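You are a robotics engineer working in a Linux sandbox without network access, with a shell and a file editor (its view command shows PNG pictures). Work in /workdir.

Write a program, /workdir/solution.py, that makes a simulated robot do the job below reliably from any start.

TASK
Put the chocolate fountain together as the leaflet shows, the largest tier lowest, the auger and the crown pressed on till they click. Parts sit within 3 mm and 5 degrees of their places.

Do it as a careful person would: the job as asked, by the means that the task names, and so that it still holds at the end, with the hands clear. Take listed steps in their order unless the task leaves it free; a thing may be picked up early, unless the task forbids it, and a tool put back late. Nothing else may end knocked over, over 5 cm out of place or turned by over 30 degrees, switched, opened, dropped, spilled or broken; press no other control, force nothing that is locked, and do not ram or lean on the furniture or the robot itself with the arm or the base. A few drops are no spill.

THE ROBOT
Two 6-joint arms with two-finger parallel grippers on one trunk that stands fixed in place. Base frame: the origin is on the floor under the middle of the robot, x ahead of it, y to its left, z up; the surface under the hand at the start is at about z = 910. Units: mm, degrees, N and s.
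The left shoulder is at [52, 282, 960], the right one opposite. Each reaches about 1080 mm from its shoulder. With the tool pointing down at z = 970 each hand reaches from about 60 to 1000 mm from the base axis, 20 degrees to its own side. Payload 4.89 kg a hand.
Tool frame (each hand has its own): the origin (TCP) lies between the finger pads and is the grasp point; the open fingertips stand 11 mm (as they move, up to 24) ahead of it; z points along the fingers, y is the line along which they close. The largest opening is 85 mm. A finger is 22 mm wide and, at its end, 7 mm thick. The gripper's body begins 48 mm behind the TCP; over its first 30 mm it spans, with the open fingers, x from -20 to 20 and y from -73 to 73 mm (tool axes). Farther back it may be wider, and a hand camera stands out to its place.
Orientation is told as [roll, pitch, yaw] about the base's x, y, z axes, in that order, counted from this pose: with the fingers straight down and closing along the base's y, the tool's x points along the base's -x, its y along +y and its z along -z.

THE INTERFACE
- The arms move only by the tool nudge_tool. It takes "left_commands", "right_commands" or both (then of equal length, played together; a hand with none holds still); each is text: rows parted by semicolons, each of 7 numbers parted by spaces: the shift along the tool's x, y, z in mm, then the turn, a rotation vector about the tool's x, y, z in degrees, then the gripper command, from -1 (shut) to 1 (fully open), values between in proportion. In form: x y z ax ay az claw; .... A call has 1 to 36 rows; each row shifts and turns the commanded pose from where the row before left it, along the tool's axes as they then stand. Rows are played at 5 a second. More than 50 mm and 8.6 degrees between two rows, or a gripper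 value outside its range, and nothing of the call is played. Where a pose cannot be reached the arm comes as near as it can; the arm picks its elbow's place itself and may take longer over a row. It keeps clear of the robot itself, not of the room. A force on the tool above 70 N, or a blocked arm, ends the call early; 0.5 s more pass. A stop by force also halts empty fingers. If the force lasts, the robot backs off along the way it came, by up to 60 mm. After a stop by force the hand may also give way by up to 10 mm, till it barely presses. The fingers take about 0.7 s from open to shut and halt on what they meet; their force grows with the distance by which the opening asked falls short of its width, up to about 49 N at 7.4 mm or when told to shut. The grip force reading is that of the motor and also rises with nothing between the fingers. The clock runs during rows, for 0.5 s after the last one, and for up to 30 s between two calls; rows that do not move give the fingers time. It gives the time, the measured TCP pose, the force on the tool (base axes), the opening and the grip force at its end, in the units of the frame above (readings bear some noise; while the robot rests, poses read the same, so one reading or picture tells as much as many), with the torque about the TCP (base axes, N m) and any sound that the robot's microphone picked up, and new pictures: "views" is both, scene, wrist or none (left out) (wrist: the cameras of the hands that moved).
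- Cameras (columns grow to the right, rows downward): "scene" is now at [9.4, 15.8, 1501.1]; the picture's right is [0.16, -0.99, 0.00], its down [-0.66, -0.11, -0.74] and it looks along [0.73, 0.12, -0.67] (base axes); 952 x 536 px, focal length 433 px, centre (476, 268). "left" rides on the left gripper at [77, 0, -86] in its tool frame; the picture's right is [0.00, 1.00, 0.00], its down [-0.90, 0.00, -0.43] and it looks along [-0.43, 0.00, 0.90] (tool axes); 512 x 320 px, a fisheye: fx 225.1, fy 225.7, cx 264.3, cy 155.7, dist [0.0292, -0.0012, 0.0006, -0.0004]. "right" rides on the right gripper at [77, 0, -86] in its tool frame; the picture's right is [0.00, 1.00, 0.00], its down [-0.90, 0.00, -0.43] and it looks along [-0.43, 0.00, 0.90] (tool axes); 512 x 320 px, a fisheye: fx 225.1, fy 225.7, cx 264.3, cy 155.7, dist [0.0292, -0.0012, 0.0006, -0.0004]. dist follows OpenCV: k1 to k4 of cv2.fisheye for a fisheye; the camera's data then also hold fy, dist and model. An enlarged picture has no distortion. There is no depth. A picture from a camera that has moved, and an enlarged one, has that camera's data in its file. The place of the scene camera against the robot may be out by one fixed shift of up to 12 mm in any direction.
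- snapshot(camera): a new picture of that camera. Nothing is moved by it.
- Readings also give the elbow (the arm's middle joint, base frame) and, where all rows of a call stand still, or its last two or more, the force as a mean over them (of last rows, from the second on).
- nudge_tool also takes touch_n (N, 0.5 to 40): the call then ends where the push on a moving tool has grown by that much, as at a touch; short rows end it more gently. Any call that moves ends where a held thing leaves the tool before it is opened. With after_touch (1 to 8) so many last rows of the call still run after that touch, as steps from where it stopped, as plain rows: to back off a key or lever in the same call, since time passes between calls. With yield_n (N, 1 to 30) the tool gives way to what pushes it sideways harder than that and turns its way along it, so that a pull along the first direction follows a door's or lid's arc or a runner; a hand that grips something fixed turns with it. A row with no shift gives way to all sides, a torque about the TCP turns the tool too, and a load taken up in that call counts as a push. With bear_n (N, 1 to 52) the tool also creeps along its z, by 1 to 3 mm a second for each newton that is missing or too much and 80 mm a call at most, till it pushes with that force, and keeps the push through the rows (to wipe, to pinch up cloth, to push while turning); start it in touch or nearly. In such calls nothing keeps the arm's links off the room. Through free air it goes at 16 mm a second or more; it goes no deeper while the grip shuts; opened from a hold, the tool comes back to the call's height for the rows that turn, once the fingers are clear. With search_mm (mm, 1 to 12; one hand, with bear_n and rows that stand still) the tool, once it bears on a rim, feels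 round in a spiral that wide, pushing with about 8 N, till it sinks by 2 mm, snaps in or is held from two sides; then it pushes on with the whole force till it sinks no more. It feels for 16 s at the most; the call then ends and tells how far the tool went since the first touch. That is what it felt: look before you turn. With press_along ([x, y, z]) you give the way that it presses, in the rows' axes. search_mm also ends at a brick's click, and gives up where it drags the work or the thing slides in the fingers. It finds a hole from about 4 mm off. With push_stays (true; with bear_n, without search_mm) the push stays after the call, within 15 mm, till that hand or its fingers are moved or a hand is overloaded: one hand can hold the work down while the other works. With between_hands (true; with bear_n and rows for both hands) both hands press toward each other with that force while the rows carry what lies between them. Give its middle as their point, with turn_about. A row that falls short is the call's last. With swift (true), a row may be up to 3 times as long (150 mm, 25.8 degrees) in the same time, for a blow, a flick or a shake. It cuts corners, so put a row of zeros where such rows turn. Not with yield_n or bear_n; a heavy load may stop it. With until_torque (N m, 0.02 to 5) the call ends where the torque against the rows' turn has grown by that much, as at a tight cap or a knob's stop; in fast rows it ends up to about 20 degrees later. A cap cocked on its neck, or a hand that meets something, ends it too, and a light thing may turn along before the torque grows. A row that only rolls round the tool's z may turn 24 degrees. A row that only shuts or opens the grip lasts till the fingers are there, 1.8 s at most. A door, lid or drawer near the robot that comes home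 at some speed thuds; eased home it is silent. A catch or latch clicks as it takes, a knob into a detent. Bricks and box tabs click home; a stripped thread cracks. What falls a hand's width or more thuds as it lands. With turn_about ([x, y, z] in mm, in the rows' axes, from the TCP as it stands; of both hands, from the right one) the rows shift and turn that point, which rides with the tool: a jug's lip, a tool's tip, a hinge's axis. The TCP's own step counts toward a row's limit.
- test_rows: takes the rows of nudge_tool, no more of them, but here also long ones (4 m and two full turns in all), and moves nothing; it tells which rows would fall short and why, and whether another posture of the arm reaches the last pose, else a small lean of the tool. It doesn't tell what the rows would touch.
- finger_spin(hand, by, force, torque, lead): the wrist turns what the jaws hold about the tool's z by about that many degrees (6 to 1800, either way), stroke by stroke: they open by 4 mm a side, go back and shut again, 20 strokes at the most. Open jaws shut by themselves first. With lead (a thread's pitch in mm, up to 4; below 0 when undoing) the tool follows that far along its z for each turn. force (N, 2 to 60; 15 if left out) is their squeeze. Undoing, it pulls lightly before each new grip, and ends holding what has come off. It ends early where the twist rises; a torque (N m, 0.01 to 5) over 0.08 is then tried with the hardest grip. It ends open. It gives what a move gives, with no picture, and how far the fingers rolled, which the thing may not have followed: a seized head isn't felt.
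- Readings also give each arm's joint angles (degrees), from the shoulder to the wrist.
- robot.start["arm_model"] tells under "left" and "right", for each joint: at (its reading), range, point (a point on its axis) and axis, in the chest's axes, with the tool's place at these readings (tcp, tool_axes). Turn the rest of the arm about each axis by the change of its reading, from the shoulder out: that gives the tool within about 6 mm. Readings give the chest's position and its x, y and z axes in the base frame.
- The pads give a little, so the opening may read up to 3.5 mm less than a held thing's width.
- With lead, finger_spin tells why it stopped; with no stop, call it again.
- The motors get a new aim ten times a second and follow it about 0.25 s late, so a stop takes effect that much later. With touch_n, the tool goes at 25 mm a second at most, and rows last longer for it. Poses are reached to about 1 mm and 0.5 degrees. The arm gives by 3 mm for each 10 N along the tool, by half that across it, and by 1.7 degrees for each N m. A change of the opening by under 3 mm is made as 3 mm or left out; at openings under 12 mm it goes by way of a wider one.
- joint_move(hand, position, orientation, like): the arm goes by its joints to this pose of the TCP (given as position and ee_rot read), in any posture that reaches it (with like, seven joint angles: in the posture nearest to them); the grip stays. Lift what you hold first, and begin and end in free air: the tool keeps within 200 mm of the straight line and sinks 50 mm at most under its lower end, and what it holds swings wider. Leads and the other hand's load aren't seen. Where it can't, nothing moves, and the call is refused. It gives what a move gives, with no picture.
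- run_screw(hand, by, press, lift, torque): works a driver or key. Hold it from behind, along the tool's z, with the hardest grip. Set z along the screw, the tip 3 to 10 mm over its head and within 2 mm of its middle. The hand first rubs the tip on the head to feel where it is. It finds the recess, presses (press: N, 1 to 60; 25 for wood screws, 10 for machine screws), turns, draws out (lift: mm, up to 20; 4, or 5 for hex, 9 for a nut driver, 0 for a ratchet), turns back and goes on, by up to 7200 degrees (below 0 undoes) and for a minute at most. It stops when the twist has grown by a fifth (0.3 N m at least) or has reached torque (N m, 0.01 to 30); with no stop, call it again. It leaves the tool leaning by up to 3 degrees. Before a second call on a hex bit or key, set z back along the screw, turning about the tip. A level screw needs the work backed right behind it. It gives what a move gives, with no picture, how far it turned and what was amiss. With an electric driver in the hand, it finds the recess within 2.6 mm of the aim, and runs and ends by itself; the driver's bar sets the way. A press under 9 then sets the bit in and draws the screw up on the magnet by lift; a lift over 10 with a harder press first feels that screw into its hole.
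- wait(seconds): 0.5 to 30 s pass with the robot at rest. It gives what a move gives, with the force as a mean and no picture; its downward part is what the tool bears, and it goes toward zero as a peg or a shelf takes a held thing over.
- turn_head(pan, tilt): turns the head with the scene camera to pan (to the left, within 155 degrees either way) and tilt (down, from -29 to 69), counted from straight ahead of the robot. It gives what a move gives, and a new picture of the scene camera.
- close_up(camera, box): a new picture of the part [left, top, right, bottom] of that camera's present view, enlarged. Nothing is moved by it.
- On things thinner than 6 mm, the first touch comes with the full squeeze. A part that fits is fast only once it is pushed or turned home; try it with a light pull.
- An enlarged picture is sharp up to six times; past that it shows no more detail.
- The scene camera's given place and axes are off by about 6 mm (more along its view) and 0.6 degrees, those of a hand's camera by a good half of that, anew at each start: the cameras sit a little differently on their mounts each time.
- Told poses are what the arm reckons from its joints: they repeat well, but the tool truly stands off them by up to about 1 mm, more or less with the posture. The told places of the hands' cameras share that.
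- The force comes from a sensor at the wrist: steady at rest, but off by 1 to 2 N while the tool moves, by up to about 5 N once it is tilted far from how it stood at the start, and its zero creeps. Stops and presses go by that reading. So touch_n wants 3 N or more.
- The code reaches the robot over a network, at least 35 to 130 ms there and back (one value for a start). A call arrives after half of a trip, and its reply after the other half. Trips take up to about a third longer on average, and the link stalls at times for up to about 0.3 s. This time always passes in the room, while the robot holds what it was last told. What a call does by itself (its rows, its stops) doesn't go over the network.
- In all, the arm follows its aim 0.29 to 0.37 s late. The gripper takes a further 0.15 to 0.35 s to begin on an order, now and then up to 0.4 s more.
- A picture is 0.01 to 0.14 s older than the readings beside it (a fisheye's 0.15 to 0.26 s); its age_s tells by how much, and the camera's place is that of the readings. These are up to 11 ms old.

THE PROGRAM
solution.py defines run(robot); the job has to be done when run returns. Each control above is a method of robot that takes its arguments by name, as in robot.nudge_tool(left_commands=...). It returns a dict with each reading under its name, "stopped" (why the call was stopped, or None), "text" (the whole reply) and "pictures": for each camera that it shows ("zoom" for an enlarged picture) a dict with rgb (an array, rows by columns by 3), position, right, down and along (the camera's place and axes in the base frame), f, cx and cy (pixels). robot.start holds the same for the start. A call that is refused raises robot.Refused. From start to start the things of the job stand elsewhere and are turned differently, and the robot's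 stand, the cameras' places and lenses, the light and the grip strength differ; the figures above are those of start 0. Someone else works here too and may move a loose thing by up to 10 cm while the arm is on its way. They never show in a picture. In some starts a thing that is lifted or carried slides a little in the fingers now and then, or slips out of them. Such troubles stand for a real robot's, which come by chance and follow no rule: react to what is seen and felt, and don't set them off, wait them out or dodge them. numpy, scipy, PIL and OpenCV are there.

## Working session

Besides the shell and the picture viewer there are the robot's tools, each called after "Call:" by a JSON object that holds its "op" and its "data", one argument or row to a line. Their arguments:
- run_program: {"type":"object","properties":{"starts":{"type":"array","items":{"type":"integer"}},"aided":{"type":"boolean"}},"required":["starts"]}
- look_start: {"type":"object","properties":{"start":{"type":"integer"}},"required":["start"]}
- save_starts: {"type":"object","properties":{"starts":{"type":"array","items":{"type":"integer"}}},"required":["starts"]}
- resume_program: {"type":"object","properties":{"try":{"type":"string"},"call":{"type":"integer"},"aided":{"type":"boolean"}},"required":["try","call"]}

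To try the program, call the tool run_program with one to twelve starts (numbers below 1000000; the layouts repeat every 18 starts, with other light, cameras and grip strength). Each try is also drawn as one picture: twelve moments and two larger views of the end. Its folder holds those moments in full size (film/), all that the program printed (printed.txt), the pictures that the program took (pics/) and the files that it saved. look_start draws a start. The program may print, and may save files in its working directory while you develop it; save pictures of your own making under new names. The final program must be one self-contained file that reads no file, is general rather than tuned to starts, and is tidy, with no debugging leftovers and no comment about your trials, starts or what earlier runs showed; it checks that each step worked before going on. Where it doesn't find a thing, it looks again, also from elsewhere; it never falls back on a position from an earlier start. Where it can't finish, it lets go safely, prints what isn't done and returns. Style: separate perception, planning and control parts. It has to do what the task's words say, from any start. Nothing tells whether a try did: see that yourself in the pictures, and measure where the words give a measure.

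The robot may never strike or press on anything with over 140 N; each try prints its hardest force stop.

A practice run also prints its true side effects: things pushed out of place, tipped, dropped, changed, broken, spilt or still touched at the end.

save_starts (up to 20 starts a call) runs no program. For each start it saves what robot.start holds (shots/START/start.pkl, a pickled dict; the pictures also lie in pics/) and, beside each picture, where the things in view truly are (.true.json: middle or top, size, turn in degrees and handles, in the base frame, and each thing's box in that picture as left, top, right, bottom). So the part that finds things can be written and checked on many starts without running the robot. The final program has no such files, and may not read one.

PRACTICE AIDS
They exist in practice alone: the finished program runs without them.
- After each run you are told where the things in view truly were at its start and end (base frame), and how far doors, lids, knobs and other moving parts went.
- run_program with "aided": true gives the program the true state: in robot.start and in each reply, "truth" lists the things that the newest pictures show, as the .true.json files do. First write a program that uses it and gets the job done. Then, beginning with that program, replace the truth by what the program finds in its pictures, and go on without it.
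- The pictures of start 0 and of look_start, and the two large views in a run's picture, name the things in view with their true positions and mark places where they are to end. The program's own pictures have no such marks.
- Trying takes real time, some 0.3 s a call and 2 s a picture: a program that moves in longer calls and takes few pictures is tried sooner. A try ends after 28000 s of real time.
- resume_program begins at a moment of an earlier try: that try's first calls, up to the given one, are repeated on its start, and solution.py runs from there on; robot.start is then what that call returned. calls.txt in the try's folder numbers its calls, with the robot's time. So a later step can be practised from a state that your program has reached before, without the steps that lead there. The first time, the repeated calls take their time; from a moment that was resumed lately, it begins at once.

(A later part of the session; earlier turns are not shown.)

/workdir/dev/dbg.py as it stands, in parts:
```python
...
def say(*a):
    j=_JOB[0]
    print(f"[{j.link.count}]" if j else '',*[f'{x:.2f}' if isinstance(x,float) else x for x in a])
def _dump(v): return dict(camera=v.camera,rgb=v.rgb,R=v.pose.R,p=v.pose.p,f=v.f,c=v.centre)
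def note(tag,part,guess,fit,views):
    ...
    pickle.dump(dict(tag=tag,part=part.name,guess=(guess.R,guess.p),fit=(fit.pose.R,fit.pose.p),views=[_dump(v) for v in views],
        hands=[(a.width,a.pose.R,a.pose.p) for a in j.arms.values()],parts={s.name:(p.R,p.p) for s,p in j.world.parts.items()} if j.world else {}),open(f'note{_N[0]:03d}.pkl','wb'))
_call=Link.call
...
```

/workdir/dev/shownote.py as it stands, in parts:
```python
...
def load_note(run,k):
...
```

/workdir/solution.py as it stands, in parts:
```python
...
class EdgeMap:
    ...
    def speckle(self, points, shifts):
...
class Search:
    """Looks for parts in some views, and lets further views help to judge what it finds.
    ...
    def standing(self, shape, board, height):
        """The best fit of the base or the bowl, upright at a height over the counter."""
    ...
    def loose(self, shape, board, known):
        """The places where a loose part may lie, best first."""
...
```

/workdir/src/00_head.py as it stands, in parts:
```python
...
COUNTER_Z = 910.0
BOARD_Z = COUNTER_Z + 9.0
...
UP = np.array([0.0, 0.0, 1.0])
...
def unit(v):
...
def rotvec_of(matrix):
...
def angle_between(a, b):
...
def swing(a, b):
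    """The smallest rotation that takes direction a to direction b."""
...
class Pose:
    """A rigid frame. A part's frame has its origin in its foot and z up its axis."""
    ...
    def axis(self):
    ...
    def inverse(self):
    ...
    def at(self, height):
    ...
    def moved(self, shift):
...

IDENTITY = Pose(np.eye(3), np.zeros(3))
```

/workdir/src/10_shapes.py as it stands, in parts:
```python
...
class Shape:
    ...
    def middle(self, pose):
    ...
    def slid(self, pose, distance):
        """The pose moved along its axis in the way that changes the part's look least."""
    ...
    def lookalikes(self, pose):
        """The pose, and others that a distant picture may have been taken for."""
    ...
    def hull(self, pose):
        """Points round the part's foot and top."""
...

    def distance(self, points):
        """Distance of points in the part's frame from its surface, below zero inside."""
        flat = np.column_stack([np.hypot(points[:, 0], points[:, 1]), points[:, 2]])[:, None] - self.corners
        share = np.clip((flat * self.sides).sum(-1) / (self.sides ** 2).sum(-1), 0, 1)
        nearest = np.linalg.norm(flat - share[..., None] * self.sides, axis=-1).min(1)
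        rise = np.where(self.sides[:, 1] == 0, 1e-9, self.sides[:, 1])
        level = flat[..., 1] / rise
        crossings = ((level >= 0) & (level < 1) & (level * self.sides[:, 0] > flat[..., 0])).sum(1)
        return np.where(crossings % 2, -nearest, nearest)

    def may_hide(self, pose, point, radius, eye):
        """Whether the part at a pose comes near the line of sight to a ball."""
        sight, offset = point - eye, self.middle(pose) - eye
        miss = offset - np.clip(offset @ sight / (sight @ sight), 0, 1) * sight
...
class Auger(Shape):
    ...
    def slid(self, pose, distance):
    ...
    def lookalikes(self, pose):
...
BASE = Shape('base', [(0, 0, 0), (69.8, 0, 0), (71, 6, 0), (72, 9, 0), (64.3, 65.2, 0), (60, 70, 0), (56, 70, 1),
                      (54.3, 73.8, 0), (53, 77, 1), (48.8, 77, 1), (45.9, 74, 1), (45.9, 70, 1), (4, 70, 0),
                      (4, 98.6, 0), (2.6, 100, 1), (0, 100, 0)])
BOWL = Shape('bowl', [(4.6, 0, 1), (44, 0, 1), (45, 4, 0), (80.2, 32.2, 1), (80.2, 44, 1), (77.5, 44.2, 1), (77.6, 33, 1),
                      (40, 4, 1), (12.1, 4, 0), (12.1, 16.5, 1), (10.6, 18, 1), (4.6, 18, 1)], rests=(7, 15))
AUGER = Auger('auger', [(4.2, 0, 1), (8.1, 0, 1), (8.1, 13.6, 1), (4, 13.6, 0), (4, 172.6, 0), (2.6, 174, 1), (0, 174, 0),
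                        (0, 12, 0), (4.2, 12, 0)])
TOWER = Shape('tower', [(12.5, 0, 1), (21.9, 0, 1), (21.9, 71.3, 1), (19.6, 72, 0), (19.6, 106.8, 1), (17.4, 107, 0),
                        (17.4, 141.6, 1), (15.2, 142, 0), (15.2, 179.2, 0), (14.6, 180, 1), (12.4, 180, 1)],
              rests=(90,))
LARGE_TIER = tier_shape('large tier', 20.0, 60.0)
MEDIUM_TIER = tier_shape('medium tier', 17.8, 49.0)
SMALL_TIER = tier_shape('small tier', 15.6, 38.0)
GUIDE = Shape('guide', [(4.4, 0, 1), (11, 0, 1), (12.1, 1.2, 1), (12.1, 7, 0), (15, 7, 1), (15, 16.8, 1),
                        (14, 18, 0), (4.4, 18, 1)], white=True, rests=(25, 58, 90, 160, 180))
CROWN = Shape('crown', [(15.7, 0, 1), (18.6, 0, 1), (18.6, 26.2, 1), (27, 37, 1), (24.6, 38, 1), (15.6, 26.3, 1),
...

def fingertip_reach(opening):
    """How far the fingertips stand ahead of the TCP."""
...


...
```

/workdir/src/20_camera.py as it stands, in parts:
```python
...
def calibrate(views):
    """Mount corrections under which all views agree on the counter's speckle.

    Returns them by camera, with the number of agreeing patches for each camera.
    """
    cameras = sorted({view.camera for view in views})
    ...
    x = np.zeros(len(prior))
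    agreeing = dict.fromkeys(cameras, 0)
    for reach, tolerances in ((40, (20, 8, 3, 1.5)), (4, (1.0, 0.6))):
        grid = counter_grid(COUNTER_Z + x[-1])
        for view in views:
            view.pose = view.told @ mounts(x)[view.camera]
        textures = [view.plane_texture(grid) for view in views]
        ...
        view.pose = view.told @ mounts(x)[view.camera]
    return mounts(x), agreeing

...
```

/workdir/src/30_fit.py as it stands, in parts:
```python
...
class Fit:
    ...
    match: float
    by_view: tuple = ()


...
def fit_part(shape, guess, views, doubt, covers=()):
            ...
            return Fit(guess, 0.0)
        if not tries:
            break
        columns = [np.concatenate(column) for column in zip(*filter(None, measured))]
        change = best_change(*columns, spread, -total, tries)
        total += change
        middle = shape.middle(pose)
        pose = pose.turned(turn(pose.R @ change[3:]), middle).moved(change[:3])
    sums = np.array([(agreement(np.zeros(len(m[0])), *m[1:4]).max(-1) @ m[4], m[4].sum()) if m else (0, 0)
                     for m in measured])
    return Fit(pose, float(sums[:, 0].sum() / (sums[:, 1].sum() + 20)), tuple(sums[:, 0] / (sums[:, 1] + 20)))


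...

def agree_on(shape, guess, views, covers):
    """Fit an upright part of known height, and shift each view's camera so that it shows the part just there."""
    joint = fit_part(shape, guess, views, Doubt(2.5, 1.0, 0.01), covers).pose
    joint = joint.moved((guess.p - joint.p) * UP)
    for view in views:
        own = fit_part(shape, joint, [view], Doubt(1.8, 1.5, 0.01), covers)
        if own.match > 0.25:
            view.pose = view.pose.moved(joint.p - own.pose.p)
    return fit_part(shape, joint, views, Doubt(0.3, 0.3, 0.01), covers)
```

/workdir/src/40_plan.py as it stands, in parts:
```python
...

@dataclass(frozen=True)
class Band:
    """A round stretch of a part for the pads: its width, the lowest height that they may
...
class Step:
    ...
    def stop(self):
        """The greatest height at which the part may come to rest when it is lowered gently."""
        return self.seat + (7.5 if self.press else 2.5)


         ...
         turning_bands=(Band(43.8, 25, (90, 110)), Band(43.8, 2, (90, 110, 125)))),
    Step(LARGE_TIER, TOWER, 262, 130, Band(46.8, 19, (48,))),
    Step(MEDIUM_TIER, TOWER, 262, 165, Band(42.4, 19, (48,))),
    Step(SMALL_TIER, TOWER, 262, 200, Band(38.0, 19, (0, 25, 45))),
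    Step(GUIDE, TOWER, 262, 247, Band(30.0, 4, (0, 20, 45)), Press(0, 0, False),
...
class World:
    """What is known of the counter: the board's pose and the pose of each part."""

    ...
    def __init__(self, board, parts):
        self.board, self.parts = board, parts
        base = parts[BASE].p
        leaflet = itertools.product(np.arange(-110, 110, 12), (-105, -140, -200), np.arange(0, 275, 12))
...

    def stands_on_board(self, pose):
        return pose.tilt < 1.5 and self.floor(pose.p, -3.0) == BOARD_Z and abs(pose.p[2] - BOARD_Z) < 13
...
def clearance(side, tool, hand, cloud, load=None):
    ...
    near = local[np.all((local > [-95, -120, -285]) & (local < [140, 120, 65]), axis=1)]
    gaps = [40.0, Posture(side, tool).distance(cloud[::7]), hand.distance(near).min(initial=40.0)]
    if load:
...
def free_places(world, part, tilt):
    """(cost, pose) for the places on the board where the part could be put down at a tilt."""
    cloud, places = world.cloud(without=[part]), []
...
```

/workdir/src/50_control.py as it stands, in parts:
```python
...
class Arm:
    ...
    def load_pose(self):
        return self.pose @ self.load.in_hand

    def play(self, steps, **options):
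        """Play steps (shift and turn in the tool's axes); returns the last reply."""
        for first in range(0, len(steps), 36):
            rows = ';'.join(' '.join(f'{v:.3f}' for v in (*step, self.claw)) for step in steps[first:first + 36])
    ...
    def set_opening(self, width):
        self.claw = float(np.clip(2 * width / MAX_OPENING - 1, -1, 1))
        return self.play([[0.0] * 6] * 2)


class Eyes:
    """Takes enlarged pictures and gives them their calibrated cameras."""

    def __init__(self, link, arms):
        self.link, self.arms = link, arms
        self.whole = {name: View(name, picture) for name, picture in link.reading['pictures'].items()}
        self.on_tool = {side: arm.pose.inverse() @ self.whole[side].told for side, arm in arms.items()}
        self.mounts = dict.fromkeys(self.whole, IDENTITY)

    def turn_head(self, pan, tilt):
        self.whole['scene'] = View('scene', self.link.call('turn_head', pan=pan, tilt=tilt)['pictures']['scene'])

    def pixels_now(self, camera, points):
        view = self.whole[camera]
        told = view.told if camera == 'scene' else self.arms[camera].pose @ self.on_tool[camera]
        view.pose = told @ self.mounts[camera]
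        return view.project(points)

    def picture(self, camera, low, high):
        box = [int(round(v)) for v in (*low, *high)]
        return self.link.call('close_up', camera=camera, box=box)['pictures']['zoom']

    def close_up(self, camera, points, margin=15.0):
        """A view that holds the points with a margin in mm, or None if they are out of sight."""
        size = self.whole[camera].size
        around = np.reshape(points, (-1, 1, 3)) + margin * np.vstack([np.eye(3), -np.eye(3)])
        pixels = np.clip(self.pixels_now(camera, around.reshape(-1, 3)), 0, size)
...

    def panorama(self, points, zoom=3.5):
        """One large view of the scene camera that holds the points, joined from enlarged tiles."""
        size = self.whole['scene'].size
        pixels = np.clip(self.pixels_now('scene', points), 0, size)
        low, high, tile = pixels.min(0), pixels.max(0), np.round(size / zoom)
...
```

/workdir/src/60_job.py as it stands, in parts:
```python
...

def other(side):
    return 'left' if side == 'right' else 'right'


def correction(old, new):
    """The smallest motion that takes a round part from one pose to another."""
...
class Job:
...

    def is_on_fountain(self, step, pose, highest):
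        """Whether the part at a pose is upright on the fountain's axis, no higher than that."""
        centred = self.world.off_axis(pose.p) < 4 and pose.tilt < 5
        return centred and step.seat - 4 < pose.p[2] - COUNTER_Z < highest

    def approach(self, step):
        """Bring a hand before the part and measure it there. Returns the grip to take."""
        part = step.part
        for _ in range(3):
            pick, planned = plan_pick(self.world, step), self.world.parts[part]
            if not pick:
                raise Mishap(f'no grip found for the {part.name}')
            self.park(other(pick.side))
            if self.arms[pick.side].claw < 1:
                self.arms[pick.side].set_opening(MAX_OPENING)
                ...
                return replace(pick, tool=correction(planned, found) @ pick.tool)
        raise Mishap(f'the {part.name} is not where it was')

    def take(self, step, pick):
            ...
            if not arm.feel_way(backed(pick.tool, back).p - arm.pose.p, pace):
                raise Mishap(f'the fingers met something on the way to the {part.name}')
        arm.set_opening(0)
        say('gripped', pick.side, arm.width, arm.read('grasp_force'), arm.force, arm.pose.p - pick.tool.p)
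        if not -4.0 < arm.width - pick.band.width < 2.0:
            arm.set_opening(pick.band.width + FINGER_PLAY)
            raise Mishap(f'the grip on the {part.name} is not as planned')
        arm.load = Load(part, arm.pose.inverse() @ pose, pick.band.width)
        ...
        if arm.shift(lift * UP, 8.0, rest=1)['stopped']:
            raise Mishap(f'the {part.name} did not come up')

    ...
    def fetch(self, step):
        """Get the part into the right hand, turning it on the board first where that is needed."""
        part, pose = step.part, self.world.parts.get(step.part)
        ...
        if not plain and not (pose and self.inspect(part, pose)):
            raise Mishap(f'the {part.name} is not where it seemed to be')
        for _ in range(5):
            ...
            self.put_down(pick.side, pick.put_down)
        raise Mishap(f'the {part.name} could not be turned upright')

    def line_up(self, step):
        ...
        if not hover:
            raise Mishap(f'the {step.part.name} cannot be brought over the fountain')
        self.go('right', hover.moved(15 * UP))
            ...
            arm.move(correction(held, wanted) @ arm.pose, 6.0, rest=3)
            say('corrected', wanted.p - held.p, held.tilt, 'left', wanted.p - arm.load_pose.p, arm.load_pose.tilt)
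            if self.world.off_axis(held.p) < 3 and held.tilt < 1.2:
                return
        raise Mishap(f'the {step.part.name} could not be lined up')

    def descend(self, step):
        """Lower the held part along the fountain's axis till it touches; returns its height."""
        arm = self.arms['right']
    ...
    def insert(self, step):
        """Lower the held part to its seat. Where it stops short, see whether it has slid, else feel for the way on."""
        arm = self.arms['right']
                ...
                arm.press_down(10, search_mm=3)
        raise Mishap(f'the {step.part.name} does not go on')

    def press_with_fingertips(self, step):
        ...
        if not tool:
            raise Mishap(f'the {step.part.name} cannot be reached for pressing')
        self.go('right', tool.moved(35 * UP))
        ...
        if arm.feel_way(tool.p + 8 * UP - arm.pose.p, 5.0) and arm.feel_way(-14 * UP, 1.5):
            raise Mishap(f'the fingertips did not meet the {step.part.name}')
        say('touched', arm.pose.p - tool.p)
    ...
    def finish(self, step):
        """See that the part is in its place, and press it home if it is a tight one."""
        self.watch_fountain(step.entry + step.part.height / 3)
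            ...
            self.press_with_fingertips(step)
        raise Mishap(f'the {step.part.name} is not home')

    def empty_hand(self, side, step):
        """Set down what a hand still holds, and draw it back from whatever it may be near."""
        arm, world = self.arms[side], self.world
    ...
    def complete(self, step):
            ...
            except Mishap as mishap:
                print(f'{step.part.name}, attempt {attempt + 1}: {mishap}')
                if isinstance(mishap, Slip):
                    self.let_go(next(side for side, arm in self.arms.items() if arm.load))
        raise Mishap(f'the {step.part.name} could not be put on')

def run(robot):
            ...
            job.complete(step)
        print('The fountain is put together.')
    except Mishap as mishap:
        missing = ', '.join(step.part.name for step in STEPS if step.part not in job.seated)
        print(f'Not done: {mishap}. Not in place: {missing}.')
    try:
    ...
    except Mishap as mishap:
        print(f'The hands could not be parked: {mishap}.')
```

```bash
cd /workdir && cp -r src /tmp/src_v1 && python3 - <<'EOF'
import re
def sub(fn,a,b,n=1):
    s=open(fn).read(); assert s.count(a)>=1,(fn,a); open(fn,'w').write(s.replace(a,b,n))
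# arm links hide things too
sub('src/10_shapes.py','''    def distance(self, points):
        """How near the arm's links come to the points."""
        start, span = self.joints[:-1], np.diff(self.joints, axis=0)
        offset = points[:, None] - start
        share = np.clip((offset * span).sum(-1) / (span ** 2).sum(-1), 0, 1)
        return np.sqrt(((offset - share[..., None] * span) ** 2).sum(-1).min()) - 62.0
''','''    def distance(self, points):
        """How far each point lies from the arm's links."""
        start, span = self.joints[:-1], np.diff(self.joints, axis=0)
        offset = points[:, None] - start
        share = np.clip((offset * span).sum(-1) / (span ** 2).sum(-1), 0, 1)
        return np.sqrt(((offset - share[..., None] * span) ** 2).sum(-1).min(1)) - 62.0

    def may_hide(self, _, point, radius, eye):
        return self.distance(np.linspace(point, eye, 20)[:-2]).min() < radius

    def hides(self, points, eye):
        return (self.distance(np.linspace(points, eye, 20)[:-2].reshape(-1, 3)).reshape(-1, len(points)) < -10).any(0)
''')
sub('src/40_plan.py','Posture(side, tool).distance(cloud[::7]), hand','Posture(side, tool).distance(cloud[::7]).min(), hand')
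sub('src/30_fit.py','''    joint = joint.moved((guess.p - joint.p) * UP)
    for view in views:
        own = fit_part(shape, joint, [view], Doubt(1.8, 1.5, 0.01), covers)
        if own.match > 0.25:
            view.pose = view.pose.moved(joint.p - own.pose.p)
''','''    joint = joint.moved((guess.p - joint.p) * UP)
    for view in views:
        own = fit_in_view(shape, joint, view, 0.01, covers)
        if own.match > SEEN:
            view.pose = view.pose.moved(joint.p - own.pose.p)
''')
sub('src/30_fit.py','''def agree_on(''','''def fit_in_view(shape, guess, view, tilt, covers):
    """Fit a part in one view whose camera may stand some mm off."""
    level = swing(UP, unit(shape.middle(guess) - view.pose.p))
    shifts = [level @ [x, y, 0] for x in (0, -4, 4) for y in (0, -4, 4)]
    fits = [fit_part(shape, guess.moved(shift), [view], Doubt(1.6, 1.6, tilt), covers) for shift in shifts]
    return max(fits, key=lambda fit: fit.match - 0.006 * np.linalg.norm(fit.pose.p - guess.p))


def agree_on(''')
sub('src/30_fit.py','''@dataclass(frozen=True)
class Doubt:''','''SEEN = 0.25  # the least match of a part that is really there


@dataclass(frozen=True)
class Doubt:''')
sub('src/30_fit.py','    by_view: tuple = ()\n','    by_view: tuple = ()  #dev\n')
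sub('src/30_fit.py','''    sums = np.array([(agreement(np.zeros(len(m[0])), *m[1:4]).max(-1) @ m[4], m[4].sum()) if m else (0, 0)
                     for m in measured])
    return Fit(pose, float(sums[:, 0].sum() / (sums[:, 1].sum() + 20)), tuple(sums[:, 0] / (sums[:, 1] + 20)))
''','''    motion, offsets, clear, blur, weights = columns
    match = agreement(np.zeros(len(motion)), offsets, clear, blur).max(-1) @ weights / (weights.sum() + 20)
    return Fit(pose, float(match), tuple(agreement(np.zeros(len(m[0])), *m[1:4]).max(-1) @ m[4] / (m[4].sum() + 20) if m else 0 for m in measured))  #dev
    return Fit(pose, float(match))
''')
sub('src/30_fit.py','''        if not tries:
            break
        columns = [np.concatenate(column) for column in zip(*filter(None, measured))]
''','''        columns = [np.concatenate(column) for column in zip(*filter(None, measured))]
        if not tries:
            break
''')
sub('src/40_plan.py','''        return self.seat + (7.5 if self.press else 2.5)
''','''        return self.seat + (7.5 if self.press else 5.0)
''')
sub('src/40_plan.py','262, 130, Band','262, 130.3, Band')
sub('src/40_plan.py','262, 165, Band','262, 165.7, Band')
sub('src/40_plan.py','262, 200, Band','262, 200.4, Band')
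sub('src/40_plan.py','''    """What is known of the counter: the board's pose and the pose of each part."""''','''    """What is known of the counter: the board's pose, the pose of each part, and which parts are in place."""''')
sub('src/40_plan.py','''        self.board, self.parts = board, parts
''','''        self.board, self.parts, self.seated = board, parts, [BASE]
''')
sub('src/40_plan.py','''    def stands_on_board(self, pose):''','''    def is_on_fountain(self, step, pose, highest):
        """Whether a pose is upright on the fountain's axis, between the step's seat and a height."""
        return self.off_axis(pose.p) < 4 and pose.tilt < 5 and step.seat - 4 < pose.p[2] - COUNTER_Z < highest

    def move_fountain(self, shift):
        for part in self.seated:
            self.parts[part] = self.parts[part].moved(shift * [1, 1, 0])

    def seat(self, step):
        pose = self.parts[step.part]
        self.parts[step.part] = correction(pose, self.on_axis(step.seat)) @ pose
        self.seated.append(step.part)

    def stands_on_board(self, pose):''')
sub('src/00_head.py','''IDENTITY = Pose(np.eye(3), np.zeros(3))
''','''IDENTITY = Pose(np.eye(3), np.zeros(3))


def correction(old, new):
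    """The smallest motion that takes a round part from one pose to another."""
    rotation = swing(old.axis, new.axis)
    return Pose(rotation, new.p - rotation @ old.p)
''')
sub('src/10_shapes.py','''def fingertip_reach(opening):''','''def other(side):
    return 'left' if side == 'right' else 'right'


def fingertip_reach(opening):''')
s=open('src/50_control.py').read()
s=re.sub(r"(?m)^(\s+say\(.*\))$",r"\1  #dev",s)
s=s.replace('''        return self.pose @ self.load.in_hand
''','''        return self.pose @ self.load.in_hand

    def load_seen_at(self, pose):
        self.load = replace(self.load, in_hand=self.pose.inverse() @ pose)
''')
s=s.replace('''        return self.play([[0.0] * 6] * 2)


class Eyes:''','''        return self.play([[0.0] * 6] * 2)

    def open_wide(self):
        if self.claw < 1:
            self.set_opening(MAX_OPENING)


class Mover:
    """Moves the arms along ways that keep clear of what is known."""

    def __init__(self, arms, world):
        self.arms, self.world = arms, world

    def go(self, side, goal):
        arm = self.arms[side]
        if np.linalg.norm(arm.pose.p - goal.p) < 2 and np.linalg.norm(rotvec_of(arm.pose.R.T @ goal.R)) < 1:
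            return
        route = plan_route(self.world, side, arm.pose, goal, arm.width, arm.load)
        if not route:
            raise Mishap(f'no free way for the {side} hand')
        stopped = arm.travel(route)['stopped']
        if stopped or np.linalg.norm(arm.pose.p - goal.p) > 6:
            raise Mishap(f'the {side} hand did not get there ({stopped})')

    def park(self, side):
        self.go(side, parked_pose(side))


class Eyes:''')
s=s.replace('''    def panorama(self, points, zoom=3.5):
        """One large view of the scene camera that holds the points, joined from enlarged tiles."""
        size = self.whole['scene'].size
''','''    def close_ups(self, cameras, points, margin=15.0):
        return list(filter(None, (self.close_up(camera, points, margin) for camera in cameras)))

    def panorama(self, zoom=3.5):
        """One large view of the counter from the scene camera, joined from enlarged tiles."""
        points = np.array(list(itertools.product((340, 920), (-540, 560), (COUNTER_Z, COUNTER_Z + 190))))
        size = self.whole['scene'].size
''')
open('src/50_control.py','w').write(s)
EOF
cat > src/60_look.py <<'EOF'


# =============================================================================
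# Looking: keeping the knowledge of the counter true
# =============================================================================

CAMERAS = ('scene', 'left', 'right')
SEARCH_ORDER = (BOWL, AUGER, TOWER, LARGE_TIER, MEDIUM_TIER, SMALL_TIER, CROWN, GUIDE)


def first_survey(eyes, arms):
    """Calibrate the cameras from high above the counter, and find the board and the parts."""
    eyes.turn_head(0, 42)
    for side, arm in arms.items():
        arm.move(parked_pose(side), rest=0)
    views = []
    for side, arm in arms.items():
        target, poses = calibration_poses(side)
        for pose in poses:
            arm.move(pose, rest=3)
            views.append(eyes.close_up(side, target, 200))
        arm.move(parked_pose(side))
    panorama = eyes.panorama()
    eyes.mounts = calibrate(views + [panorama])
    search = Search([panorama], views)
    board = search.board()
    base = search.standing(BASE, board, 0.0)
    if base.match < SEEN:
        base = Search([view for view in views if view.camera == 'right'], [panorama]).standing(BASE, board, 0.0)
    if base.match < SEEN - 0.08:
        raise Mishap('the base is not found')
    parts = {BASE: base.pose.moved((COUNTER_Z - base.pose.p[2]) * UP)}
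    for part in SEARCH_ORDER:
        for pose in search.loose(part, board, parts)[:1]:
            parts[part] = pose
    say('survey', base.match, board.p, *[f'{part.name} {part.middle(pose).round()} t{pose.tilt:.0f}' for part, pose in parts.items()])  #dev
    return World(board, parts)


class Lookout:
    """Measures parts from close by, and finds them again when they are not where they were."""

    def __init__(self, eyes, mover):
        self.eyes, self.mover = eyes, mover
        self.arms, self.world = mover.arms, mover.world
        self.shifts_at_fountain = {camera: np.zeros(3) for camera in CAMERAS}

    def covers(self, part):
        """All that may hide some of a part."""
        hands = [(Hand(arm.width), arm.pose) for arm in self.arms.values()]
        links = [(Posture(side, arm.pose), IDENTITY) for side, arm in self.arms.items()]
        return hands + links + [(shape, pose) for shape, pose in self.world.parts.items() if shape is not part]

    # --- loose parts ----------------------------------------------------------

    def confirm(self, part, guesses, side):
        """Fit a loose part again with a hand's camera close by; tells whether it is there."""
        views = self.eyes.close_ups((side, 'scene'), np.vstack([part.hull(guess) for guess in guesses]))
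        covers = self.covers(part)
        fit = fit_resting(part, guesses, views, covers)
        note('confirm', part, guesses[0], fit, views)  #dev
        pose, match = fit.pose, fit.match
        if views and self.world.stands_on_board(pose):
            pose = part.slid(pose, BOARD_Z - pose.p[2])
            own = fit_in_view(part, pose, views[0], 0.1, covers)
            say('own', own.pose.p, own.match)  #dev
            if own.match > SEEN:
                sight = part.middle(own.pose) - views[0].pose.p
                pose, match = own.pose.moved(sight / sight[2] * (BOARD_Z - own.pose.p[2])), max(match, own.match - 0.1)
                say('  ->', pose.p)  #dev
        unmoved = np.linalg.norm(fit.pose.p - guesses[0].p) < 2.5 and angle_between(pose.axis, guesses[0].axis) < 3
        there = match > SEEN + (-0.05 if unmoved else 0.05)
        if there:
            self.world.parts[part] = pose
        return there

    def inspect(self, part, guess):
        """Bring a hand's camera over a place; tells whether the part lies there."""
        looks = [(distance, yaw, slant) for distance in (210, 270, 340) for slant in (15, 35, 50) for yaw in (0, 40, -40)]
        target = part.middle(guess) + 0.4 * part.height * guess.axis[2] * UP
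        plans = {side: plan_view(self.world, side, target, looks) for side in SIDE_SIGN}
        side = min(plans, key=lambda side: plans[side][0] + 2 * (side == 'left'))
        if not plans[side][1]:
            return False
        self.mover.park(other(side))
        self.arms[side].open_wide()
        self.mover.go(side, plans[side][1])
        return self.confirm(part, part.lookalikes(guess), side)

    # --- at the fountain ------------------------------------------------------

    def watch_fountain(self, step):
        """Bring the left hand's camera to the side of the fountain."""
        looks = [(distance, yaw, slant) for slant in (68, 55, 42) for distance in (330, 400) for yaw in (-90, -70, -110)]
        pose = plan_view(self.world, 'left', self.world.on_axis(step.entry + step.part.height / 3).p, looks)[1]
        if pose:
            self.arms['left'].open_wide()
            self.mover.go('left', pose)

    def fountain_views(self, points, margin=15.0):
        views = self.eyes.close_ups(CAMERAS, points, margin)
        for view in views:
            view.pose = view.pose.moved(self.shifts_at_fountain[view.camera])
        return views

    def see(self, part, guesses, doubt):
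        """The best fit of a part near some guesses at the fountain, in fresh pictures of all cameras."""
        views = self.fountain_views(np.vstack([part.hull(guess) for guess in guesses]))
        fit = best_of(fit_part(part, guess, views, doubt, self.covers(part)) for guess in guesses)
        note('see', part, guesses[0], fit, views)  #dev
        return fit

    def held_guesses(self):
        """Where the right hand's load is, or may have slid to."""
        arm = self.arms['right']
        slides = [np.zeros(3)] + [distance * way for distance in (5, 10) for way in (-UP, arm.pose.axis)]
        return [arm.load_pose.moved(slide) for slide in slides]

    def sight_on_fountain(self, step):
        """Measure the held part against the fountain, each camera being set by the mate that it sees."""
        arm, world = self.arms['right'], self.world
        world.parts[step.part] = arm.load_pose
        mate = world.parts[step.mate]
        around = step.mate.hull(mate)
        around[:, 2] = np.maximum(around[:, 2], around[:, 2].max() - 75)
        views = self.fountain_views(np.vstack([around, step.part.hull(arm.load_pose)]), 10.0)
        places = [view.pose.p for view in views]
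        fit = agree_on(step.mate, mate, views, self.covers(step.mate))
        note('mate', step.mate, mate, fit, views)  #dev
        if fit.match < SEEN:
            raise Mishap('the fountain is not where it was')
        for view, place in zip(views, places):
            self.shifts_at_fountain[view.camera] += view.pose.p - place
        say('shifts', *self.shifts_at_fountain.values())  #dev
        world.move_fountain(fit.pose.p - mate.p)
        doubt, covers = Doubt(2.5, 2.5, 3.0), self.covers(step.part)
        held = best_of(fit_part(step.part, guess, views, doubt, covers) for guess in self.held_guesses())
        note('held', step.part, arm.load_pose, held, views)  #dev
        if held.match < SEEN:
            raise Mishap(f'the {step.part.name} is not seen in the hand')
        arm.load_seen_at(held.pose)

    def see_on_fountain(self, step, heights):
        """Look for the part on the fountain's axis at some heights; tells whether it is there."""
        guesses = [pose for height in heights for pose in spun(step.part, self.world.on_axis(height))]
        fit = self.see(step.part, guesses, Doubt(2.5, 2.0, 3.0))
        if fit.match > SEEN:
            self.world.parts[step.part] = fit.pose
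            say('on fountain', fit.pose.p - self.world.on_axis(step.seat).p)  #dev
        return fit.match > SEEN

    # --- after a mishap -------------------------------------------------------

    def refresh(self, search, without):
        """Bring the places of the fountain and of the loose parts but one up to date."""
        world = self.world
        lowest, height = (BOWL, STEPS[0].seat) if BOWL in world.seated else (BASE, 0.0)
        fit = search.standing(lowest, world.board, height)
        say('fountain', fit.pose.p - world.parts[lowest].p, fit.match)  #dev
        if fit.match > SEEN and world.off_axis(fit.pose.p) > 4:
            world.move_fountain(fit.pose.p - world.parts[lowest].p)
        for part in SEARCH_ORDER:
            if part is not without and part not in world.seated:
                old = world.parts.pop(part, None)
                stays = old and fit_part(part, old, search.views, Doubt(1.5, 1.0, 1.0), self.covers(part)).match > SEEN
                for pose in [old] if stays else search.loose(part, world.board, world.parts)[:1]:
                    world.parts[part] = pose
                    say('moved', part.name, part.middle(pose).round(), pose.tilt) if not stays else 0  #dev

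    def views_from_above(self):
        """Views of the counter from both hands' cameras."""
        views = []
        for side in SIDE_SIGN:
            self.mover.park(other(side))
            target, poses = calibration_poses(side)
            self.mover.go(side, poses[2])
            views.append(self.eyes.close_up(side, target, 260))
            self.mover.park(side)
        return views

    def find_again(self, step):
        """Survey the counter anew, above all for this step's part."""
        world, part = self.world, step.part
        last = world.parts.pop(part, None)
        search = Search([self.eyes.panorama()])
        self.refresh(search, part)
        if last and world.off_axis(last.p) < 100:
            self.watch_fountain(step)
            if self.see_on_fountain(step, np.arange(step.seat, step.entry + 5, 5.0)):
                return
        for thorough in (False, True):
            if thorough:
                search = Search([*self.views_from_above(), self.eyes.panorama()])
            places = search.loose(part, world.board, world.parts)
            say('places', [part.middle(pose).round() for pose in places])  #dev
            for pose in places[:3]:
                world.parts[part] = pose
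                if self.inspect(part, pose):
                    return
                del world.parts[part]
        raise Mishap(f'the {part.name} is not found')
EOF
rm src/60_job.py
cat > src/70_job.py <<'EOF'


# =============================================================================
# Handling the parts
# =============================================================================

class Handler:
    """Takes parts, puts them down and puts them on the fountain, checking each move as it goes."""

    def __init__(self, mover, lookout):
        self.mover, self.lookout = mover, lookout
        self.arms, self.world = mover.arms, mover.world

    def approach(self, step):
        """Bring a hand before the part and measure it there. Returns the grip to take."""
        part = step.part
        for _ in range(3):
            pick, planned = plan_pick(self.world, step), self.world.parts[part]
            if not pick:
                raise Mishap(f'no grip found for the {part.name}')
            self.mover.park(other(pick.side))
            self.arms[pick.side].open_wide()
            self.mover.go(pick.side, backed(pick.tool, STAND_OFF))
            if not self.lookout.confirm(part, [planned], pick.side):
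                break
            found = self.world.parts[part]
            if np.linalg.norm(found.p - planned.p) < 5 and angle_between(found.axis, planned.axis) < 4:
                return replace(pick, tool=correction(planned, found) @ pick.tool)
        raise Mishap(f'the {part.name} is not where it was')

    def take(self, step, pick):
        arm, part, pose = self.arms[pick.side], step.part, self.world.parts[step.part]
        arm.set_opening(pick.band.width + FINGER_PLAY)
        arm.move(backed(pick.tool, 45), 20.0, rest=1)
        for back, pace in ((10, 5.0), (0, 2.5)):
            if not arm.feel_way(backed(pick.tool, back).p - arm.pose.p, pace):
                raise Mishap(f'the fingers met something on the way to the {part.name}')
        arm.set_opening(0)
        say('gripped', pick.side, arm.width, arm.read('grasp_force'), arm.force, arm.pose.p - pick.tool.p)  #dev
        if not -4.0 < arm.width - pick.band.width < 2.0:
            arm.set_opening(pick.band.width + FINGER_PLAY)
            raise Mishap(f'the grip on the {part.name} is not as planned')
        arm.load = Load(part, arm.pose.inverse() @ pose, pick.band.width)
        threaded = self.world.off_axis(part.middle(pose)) < 30
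        lift = max(COUNTER_Z + step.entry + 2 * HOVER_GAP - pose.p[2], 5.0) if threaded else LIFT
        if arm.shift(lift * UP, 8.0, rest=1)['stopped']:
            raise Mishap(f'the {part.name} did not come up')

    def let_go(self, side):
        arm = self.arms[side]
        load, self.world.parts[arm.load.part], arm.load = arm.load, arm.load_pose, None
        arm.set_opening(load.width + FINGER_PLAY)
        arm.move(backed(arm.pose, STAND_OFF), 15.0)

    def put_down(self, side, tool):
        arm = self.arms[side]
        self.mover.go(side, tool.moved(30 * UP))
        if arm.feel_way(-20 * UP, 4.0):
            arm.feel_way(-16 * UP, 1.2, force=4.0)
        say('put down', arm.load_pose.p, arm.force)  #dev
        self.let_go(side)

    def fetch(self, step):
        """Get the part into the right hand, turning it on the board first where that is needed."""
        part, pose = step.part, self.world.parts.get(step.part)
        plain = pose and pose.tilt < 5 and (self.world.floor(pose.p) == BOARD_Z or self.world.off_axis(pose.p) < 30)
        if not plain and not (pose and self.lookout.inspect(part, pose)):
            raise Mishap(f'the {part.name} is not where it seemed to be')
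        for _ in range(5):
            pick = self.approach(step)
            self.take(step, pick)
            if not pick.put_down:
                return
            self.put_down(pick.side, pick.put_down)
        raise Mishap(f'the {part.name} could not be turned upright')

    def line_up(self, step):
        """Bring the held part just over the fountain, on its axis."""
        arm = self.arms['right']
        hover = plan_insertion(self.world, step, arm.load.in_hand)[1]
        if not hover:
            raise Mishap(f'the {step.part.name} cannot be brought over the fountain')
        self.mover.go('right', hover.moved(15 * UP))
        self.lookout.watch_fountain(step)
        for _ in range(4):
            self.lookout.sight_on_fountain(step)
            held, wanted = arm.load_pose, self.world.on_axis(step.entry + HOVER_GAP)
            arm.move(correction(held, wanted) @ arm.pose, 6.0, rest=3)
            say('corrected', wanted.p - held.p, held.tilt, 'left', wanted.p - arm.load_pose.p, arm.load_pose.tilt)  #dev
            if self.world.off_axis(held.p) < 3 and held.tilt < 1.2:
                return
        raise Mishap(f'the {step.part.name} could not be lined up')

    def descend(self, step):
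        """Lower the held part along the fountain's axis till it touches; returns its height."""
        arm = self.arms['right']
        for height, pace in ((step.entry - 22, 2.0), (step.seat + 18, 4.0), (step.seat - 4, 1.5)):
            goal = self.world.on_axis(max(height, step.seat - 4)).p
            if arm.load_pose.p[2] > goal[2] + 1:
                free = arm.feel_way(goal - arm.load_pose.p, pace)
                say('lower', height, free, arm.load_pose.p - self.world.on_axis(0).p, arm.force)  #dev
                if not free:
                    break
        return arm.load_pose.p[2] - COUNTER_Z

    def insert(self, step):
        """Lower the held part to its seat. Where it stops short, see whether it has slid, else feel for the way on."""
        arm, world = self.arms['right'], self.world
        for _ in range(6):
            if self.descend(step) < step.stop:
                return
            expected = arm.load_pose
            fit = self.lookout.see(step.part, self.lookout.held_guesses(), Doubt(2.0, 2.5, 3.0))
            if fit.match < SEEN:
                break
            arm.load_seen_at(fit.pose)
            if world.is_on_fountain(step, fit.pose, step.stop):
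                return
            if np.linalg.norm(fit.pose.p - expected.p) > 2.5 or fit.pose.tilt > 2:
                arm.move(correction(fit.pose, world.on_axis(fit.pose.p[2] - COUNTER_Z + 3)) @ arm.pose, 3.0)
            else:
                arm.press_down(10, search_mm=3)
        raise Mishap(f'the {step.part.name} does not go on')

    def press_with_fingertips(self, step):
        arm, top = self.arms['right'], self.world.parts[step.part].at(step.part.height)[2] - COUNTER_Z
        tool = plan_fingertip_press(self.world, top, step.press.opening)
        if not tool:
            raise Mishap(f'the {step.part.name} cannot be reached for pressing')
        self.mover.go('right', tool.moved(35 * UP))
        arm.set_opening(step.press.opening)
        if arm.feel_way(tool.p + 8 * UP - arm.pose.p, 5.0) and arm.feel_way(-14 * UP, 1.5):
            raise Mishap(f'the fingertips did not meet the {step.part.name}')
        say('touched', arm.pose.p - tool.p)  #dev
        arm.press_down(50)
        arm.shift(12 * UP, rest=1)
        arm.set_opening(MAX_OPENING)
        arm.shift(45 * UP)

    def empty_hand(self, side, step):
        """Set down what a hand still holds, and draw it back from whatever it may be near."""
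        arm, world = self.arms[side], self.world
        if not arm.load:
            if np.linalg.norm(arm.pose.p - parked_pose(side).p) > 10:
                arm.move(backed(arm.pose, 40), 15.0)
            return
        part, held = arm.load.part, arm.load_pose
        threaded = world.off_axis(held.p) < 10 and held.p[2] - COUNTER_Z < step.entry - 7
        if not threaded and arm.width > 6:
            arm.shift(15 * UP, 8.0)
            self.mover.park(other(side))
            for tilt in (0, part.lying_tilt or 0):
                tool = plan_put_down(world, side, arm.load, free_places(world, part, tilt))[1]
                if tool:
                    return self.put_down(side, tool)
            arm.feel_way((BOARD_Z - part.middle(held)[2] - 20) * UP, 4.0)
        self.let_go(side)

    def clear_hands(self, step):
        for side in SIDE_SIGN:
            try:
                self.empty_hand(side, step)
            except Slip:
                self.let_go(side)
        for side in SIDE_SIGN:
            self.mover.park(side)


# =============================================================================
# The job
# =============================================================================

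ATTEMPTS = 8


class Job:
    """Does the leaflet's steps, and begins a step anew where something goes wrong."""

    def __init__(self, link, arms, eyes, world):
        self.link, self.arms, self.world = link, arms, world
        mover = Mover(arms, world)
        self.lookout = Lookout(eyes, mover)
        self.handler = Handler(mover, self.lookout)
        self.clicks_before = 0

    def put_on(self, step):
        self.handler.fetch(step)
        self.handler.line_up(step)
        self.clicks_before = self.link.clicks
        self.handler.insert(step)
        if step.press and step.press.in_grip:
            self.arms['right'].press_down(step.press.in_grip)
        self.handler.let_go('right')

    def is_home(self, step, pressed):
        """Whether the part was seen at its seat, and a tight one has clicked or was pressed."""
        pose = self.world.parts[step.part]
        if not step.press:
            return self.world.is_on_fountain(step, pose, step.stop)
        fast = self.link.clicks > self.clicks_before if step.press.clicks else pressed
        return fast and self.world.is_on_fountain(step, pose, step.seat + 2.8)

    def finish(self, step):
        """See that the part is in its place, and press it home if it is a tight one."""
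        world = self.world
        self.lookout.watch_fountain(step)
        for presses in range(3):
            heights = {round(step.seat), round(world.parts[step.part].p[2] - COUNTER_Z)}
            if not self.lookout.see_on_fountain(step, heights):
                break
            if self.is_home(step, presses > 0):
                return world.seat(step)
            if not (step.press and presses < 2 and world.is_on_fountain(step, world.parts[step.part], step.entry - 2)):
                break
            self.handler.press_with_fingertips(step)
        raise Mishap(f'the {step.part.name} is not home')

    def complete(self, step):
        for attempt in range(ATTEMPTS):
            try:
                if attempt:
                    self.handler.clear_hands(step)
                    self.lookout.find_again(step)
                pose = self.world.parts.get(step.part)
                if not (pose and self.world.is_on_fountain(step, pose, step.entry - 2 if step.press else step.stop)):
                    self.put_on(step)
                return self.finish(step)
            except Mishap as mishap:
                print(f'{step.part.name}, attempt {attempt + 1}: {mishap}')
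                if isinstance(mishap, Slip):
                    self.handler.let_go(next(side for side, arm in self.arms.items() if arm.load))
        raise Mishap(f'the {step.part.name} could not be put on')

    def assemble(self):
        try:
            for step in STEPS:
                say('==', step.part.name)  #dev
                self.complete(step)
            print('The fountain is put together.')
        except Mishap as mishap:
            missing = ', '.join(step.part.name for step in STEPS if step.part not in self.world.seated)
            print(f'Not done: {mishap}. Not in place: {missing}.')
        try:
            self.handler.clear_hands(step)
        except Mishap as mishap:
            print(f'The hands could not be parked: {mishap}.')


def run(robot):
    link = Link(robot)
    arms = {side: Arm(link, side) for side in SIDE_SIGN}
    eyes = Eyes(link, arms)
    try:
        world = first_survey(eyes, arms)
    except Mishap as mishap:
        print(f'Nothing is done: {mishap}.')
        return
    _JOB[0] = (link, arms, world)  #dev
    Job(link, arms, eyes, world).assemble()
EOF
python3 - <<'EOF'
def sub(fn,a,b,n=1):
    s=open(fn).read(); assert s.count(a)>=1,(fn,a); open(fn,'w').write(s.replace(a,b,n))
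sub('/workdir/src/20_camera.py','''    """Mount corrections under which all views agree on the counter's speckle.

    Returns them by camera, with the number of agreeing patches for each camera.
    """''','''    """Mount corrections, by camera, under which all views agree on the counter's speckle."""''')
sub('/workdir/src/20_camera.py','''    agreeing = dict.fromkeys(cameras, 0)
    for reach''','''    for reach''')
sub('/workdir/src/20_camera.py','''        agreeing = dict.fromkeys(cameras, 0)
        for pair, gap in zip(pairs, gaps(x, pairs)):
            for name in {view.camera for view, _ in pair}:
                agreeing[name] += int((np.linalg.norm(gap, axis=1) < 1.2).sum())
''','')
sub('/workdir/src/20_camera.py','return mounts(x), agreeing','return mounts(x)')
sub('/workdir/dev/dbg.py','j.link.count','j[0].count')
sub('/workdir/dev/dbg.py',"for a in j.arms.values()],parts={s.name:(p.R,p.p) for s,p in j.world.parts.items()} if j.world else {})","for a in j[1].values()],parts={s.name:(p.R,p.p) for s,p in j[2].parts.items()})")
EOF
cat > dev/build.sh <<'EOF'
#!/bin/bash
# usage: build.sh [dev tail files...]   (no files: the final program)
cd /workdir
if [ $# -eq 0 ]; then cat src/*.py | grep -v '#dev$' > solution.py; else cat src/*.py "$@" > solution.py; fi
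python3 -m py_compile solution.py
EOF
dev/build.sh && python3 -m pyflakes solution.py; grep -n "say(\|note(" solution.py; wc -l solution.py
```

```text
1955 solution.py
python3.13: No module named pyflakes
```

```bash
cd /workdir && cat > dev/t23.py <<'EOF'
exec(open('/workdir/dev/shownote.py').read().split("if __name__")[0])
run=sys.argv[1]
for k in map(int,sys.argv[2:]):
    N=load_note(run,k);H=load_note(run,k+1);part=N['part']
    links=[(Posture(s,h[1]),IDENTITY) for s,h in zip(('left','right'),N['hands'])]
    cov=lambda part:N['hands']+links+[(s,p) for s,p in N['parts'].items() if s is not part]
    V=N['views'];P=[v.pose.p for v in V];t=time.time()
    f=agree_on(part,N['guess'],V,cov(part))
    h=fit_part(H['part'],H['fit'],V,Doubt(2.5,2.5,3),cov(H['part']))
    print(k,part.name,f.pose.p-N['fit'].p,round(f.match,2),np.array(f.by_view),*[v.pose.p-p for v,p in zip(V,P)],'| held',h.pose.p-H['fit'].p,round(h.pose.tilt,2),round(h.match,2),np.array(h.by_view),round(time.time()-t,1))
EOF
python3 dev/t23.py 017_start115 2 6 12 18 24 26 69 71;  python3 dev/t23.py 017_start119 14 18 25 31 36
```

```text
2 base [0.01 0.   0.01] 0.56 [0.64 0.45 0.  ] [ 0.65 -0.34 -0.56] [-0.36 -3.12  3.58] [0. 0. 0.] | held [-0.06  0.13 -0.12] 0.51 0.42 [0.62 0.32 0.26] 0.9
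6 bowl [-0.01  0.01 -0.02] 0.45 [0.59 0.46 0.27] [ 0.78 -0.44 -0.65] [-0.03  0.08  0.06] [ 0.05  0.03 -0.27] | held [-0.06  0.06  0.06] 0.48 0.42 [0.34 0.41 0.46] 1.1
12 auger [-0.04  0.06 -0.06] 0.5 [0.47 0.45 0.42] [-0.26  0.19 -0.97] [-0.01 -3.8   3.7 ] [ 0.02 -0.03 -0.33] | held [ 0.32 -0.06 -0.68] 1.14 0.46 [0.56 0.49 0.25] 0.7
18 tower [-0.01  0.02  0.  ] 0.42 [0.49 0.31 0.36] [ 0.58 -0.33 -0.36] [-0.64 -3.29  3.38] [ 0.42  0.08 -0.49] | held [ 0.31 -0.14 -0.29] 0.39 0.43 [0.63 0.21 0.35] 1.0
24 tower [ 0.13 -0.06  0.09] 0.43 [0.49 0.31 0.36] [ 0.72 -0.38 -0.3 ] [-0.02 -3.53  3.21] [ 0.21 -0.1   0.08] | held [-0.14  0.08  0.1 ] 0.33 0.37 [0.67 0.13 0.22] 1.1
26 tower [ 0.05 -0.02 -0.04] 0.41 [0.45 0.32 0.31] [ 0.24 -0.14 -1.19] [ 0.2  -3.37  3.36] [ 0.09 -0.01 -0.01] | held [-0.44  0.51 -0.67] 0.2 0.3 [0.65 0.1  0.1 ] 1.0
69 tower [0.01 0.   0.01] 0.4 [0.43 0.31 0.35] [ 0.59 -0.34 -0.36] [ 0.1  -3.52  3.41] [ 0.07 -0.02 -0.02] | held [ 0.15 -0.05 -0.13] 0.25 0.36 [0.63 0.14 0.22] 1.0
71 tower [ 0.01 -0.01  0.04] 0.42 [0.45 0.34 0.33] [ 0.9  -0.54 -0.47] [ 0.06 -2.48  4.46] [ 0.13 -0.01 -0.08] | held [ 0.79 -0.44 -0.34] 0.19 0.34 [0.62 0.13 0.16] 0.9
14 tower [-0.    0.   -0.01] 0.53 [0.52 0.44 0.5 ] [ 0.36 -0.22 -0.3 ] [-0.01 -0.17 -0.09] [ 0.05 -0.04 -0.1 ] | held [-0.01 -0.   -0.09] 0.39 0.51 [0.62 0.22 0.58] 1.0
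18 tower [-0.    0.   -0.01] 0.54 [0.53 0.51 0.43] [-0.09  0.07  0.04] [-0.01 -0.15 -0.08] [-0.06 -0.03  0.04] | held [-0.05  0.05 -0.01] 0.16 0.51 [0.66 0.58 0.2 ] 1.0
25 tower [ 0.  0. -0.] 0.54 [0.54 0.44 0.44] [ 0.44 -0.28 -0.28] [-0.   -0.54 -0.26] [-0.27  0.06  0.4 ] | held [ 0.  -0.  -0.1] 0.48 0.51 [0.69 0.65 0.2 ] 0.9
31 tower [-0.    0.   -0.01] 0.61 [0.48 0.41 0.59] [ 0.25 -0.16 -0.16] [-0.02 -0.19 -0.09] [ 0.18 -0.   -0.42] | held [-0.09  0.04 -0.03] 0.79 0.49 [0.46 0.31 0.48] 0.8
36 small tier [ 0.   -0.01 -0.  ] 0.72 [0.64 0.71 0.7 ] [ 0.2  -0.12 -0.14] [-0.   -0.1  -0.06] [ 0.05 -0.   -0.1 ] | held [-0.01  0.01 -0.05] 0.55 0.71 [0.72 0.58 0.69] 1.2
```

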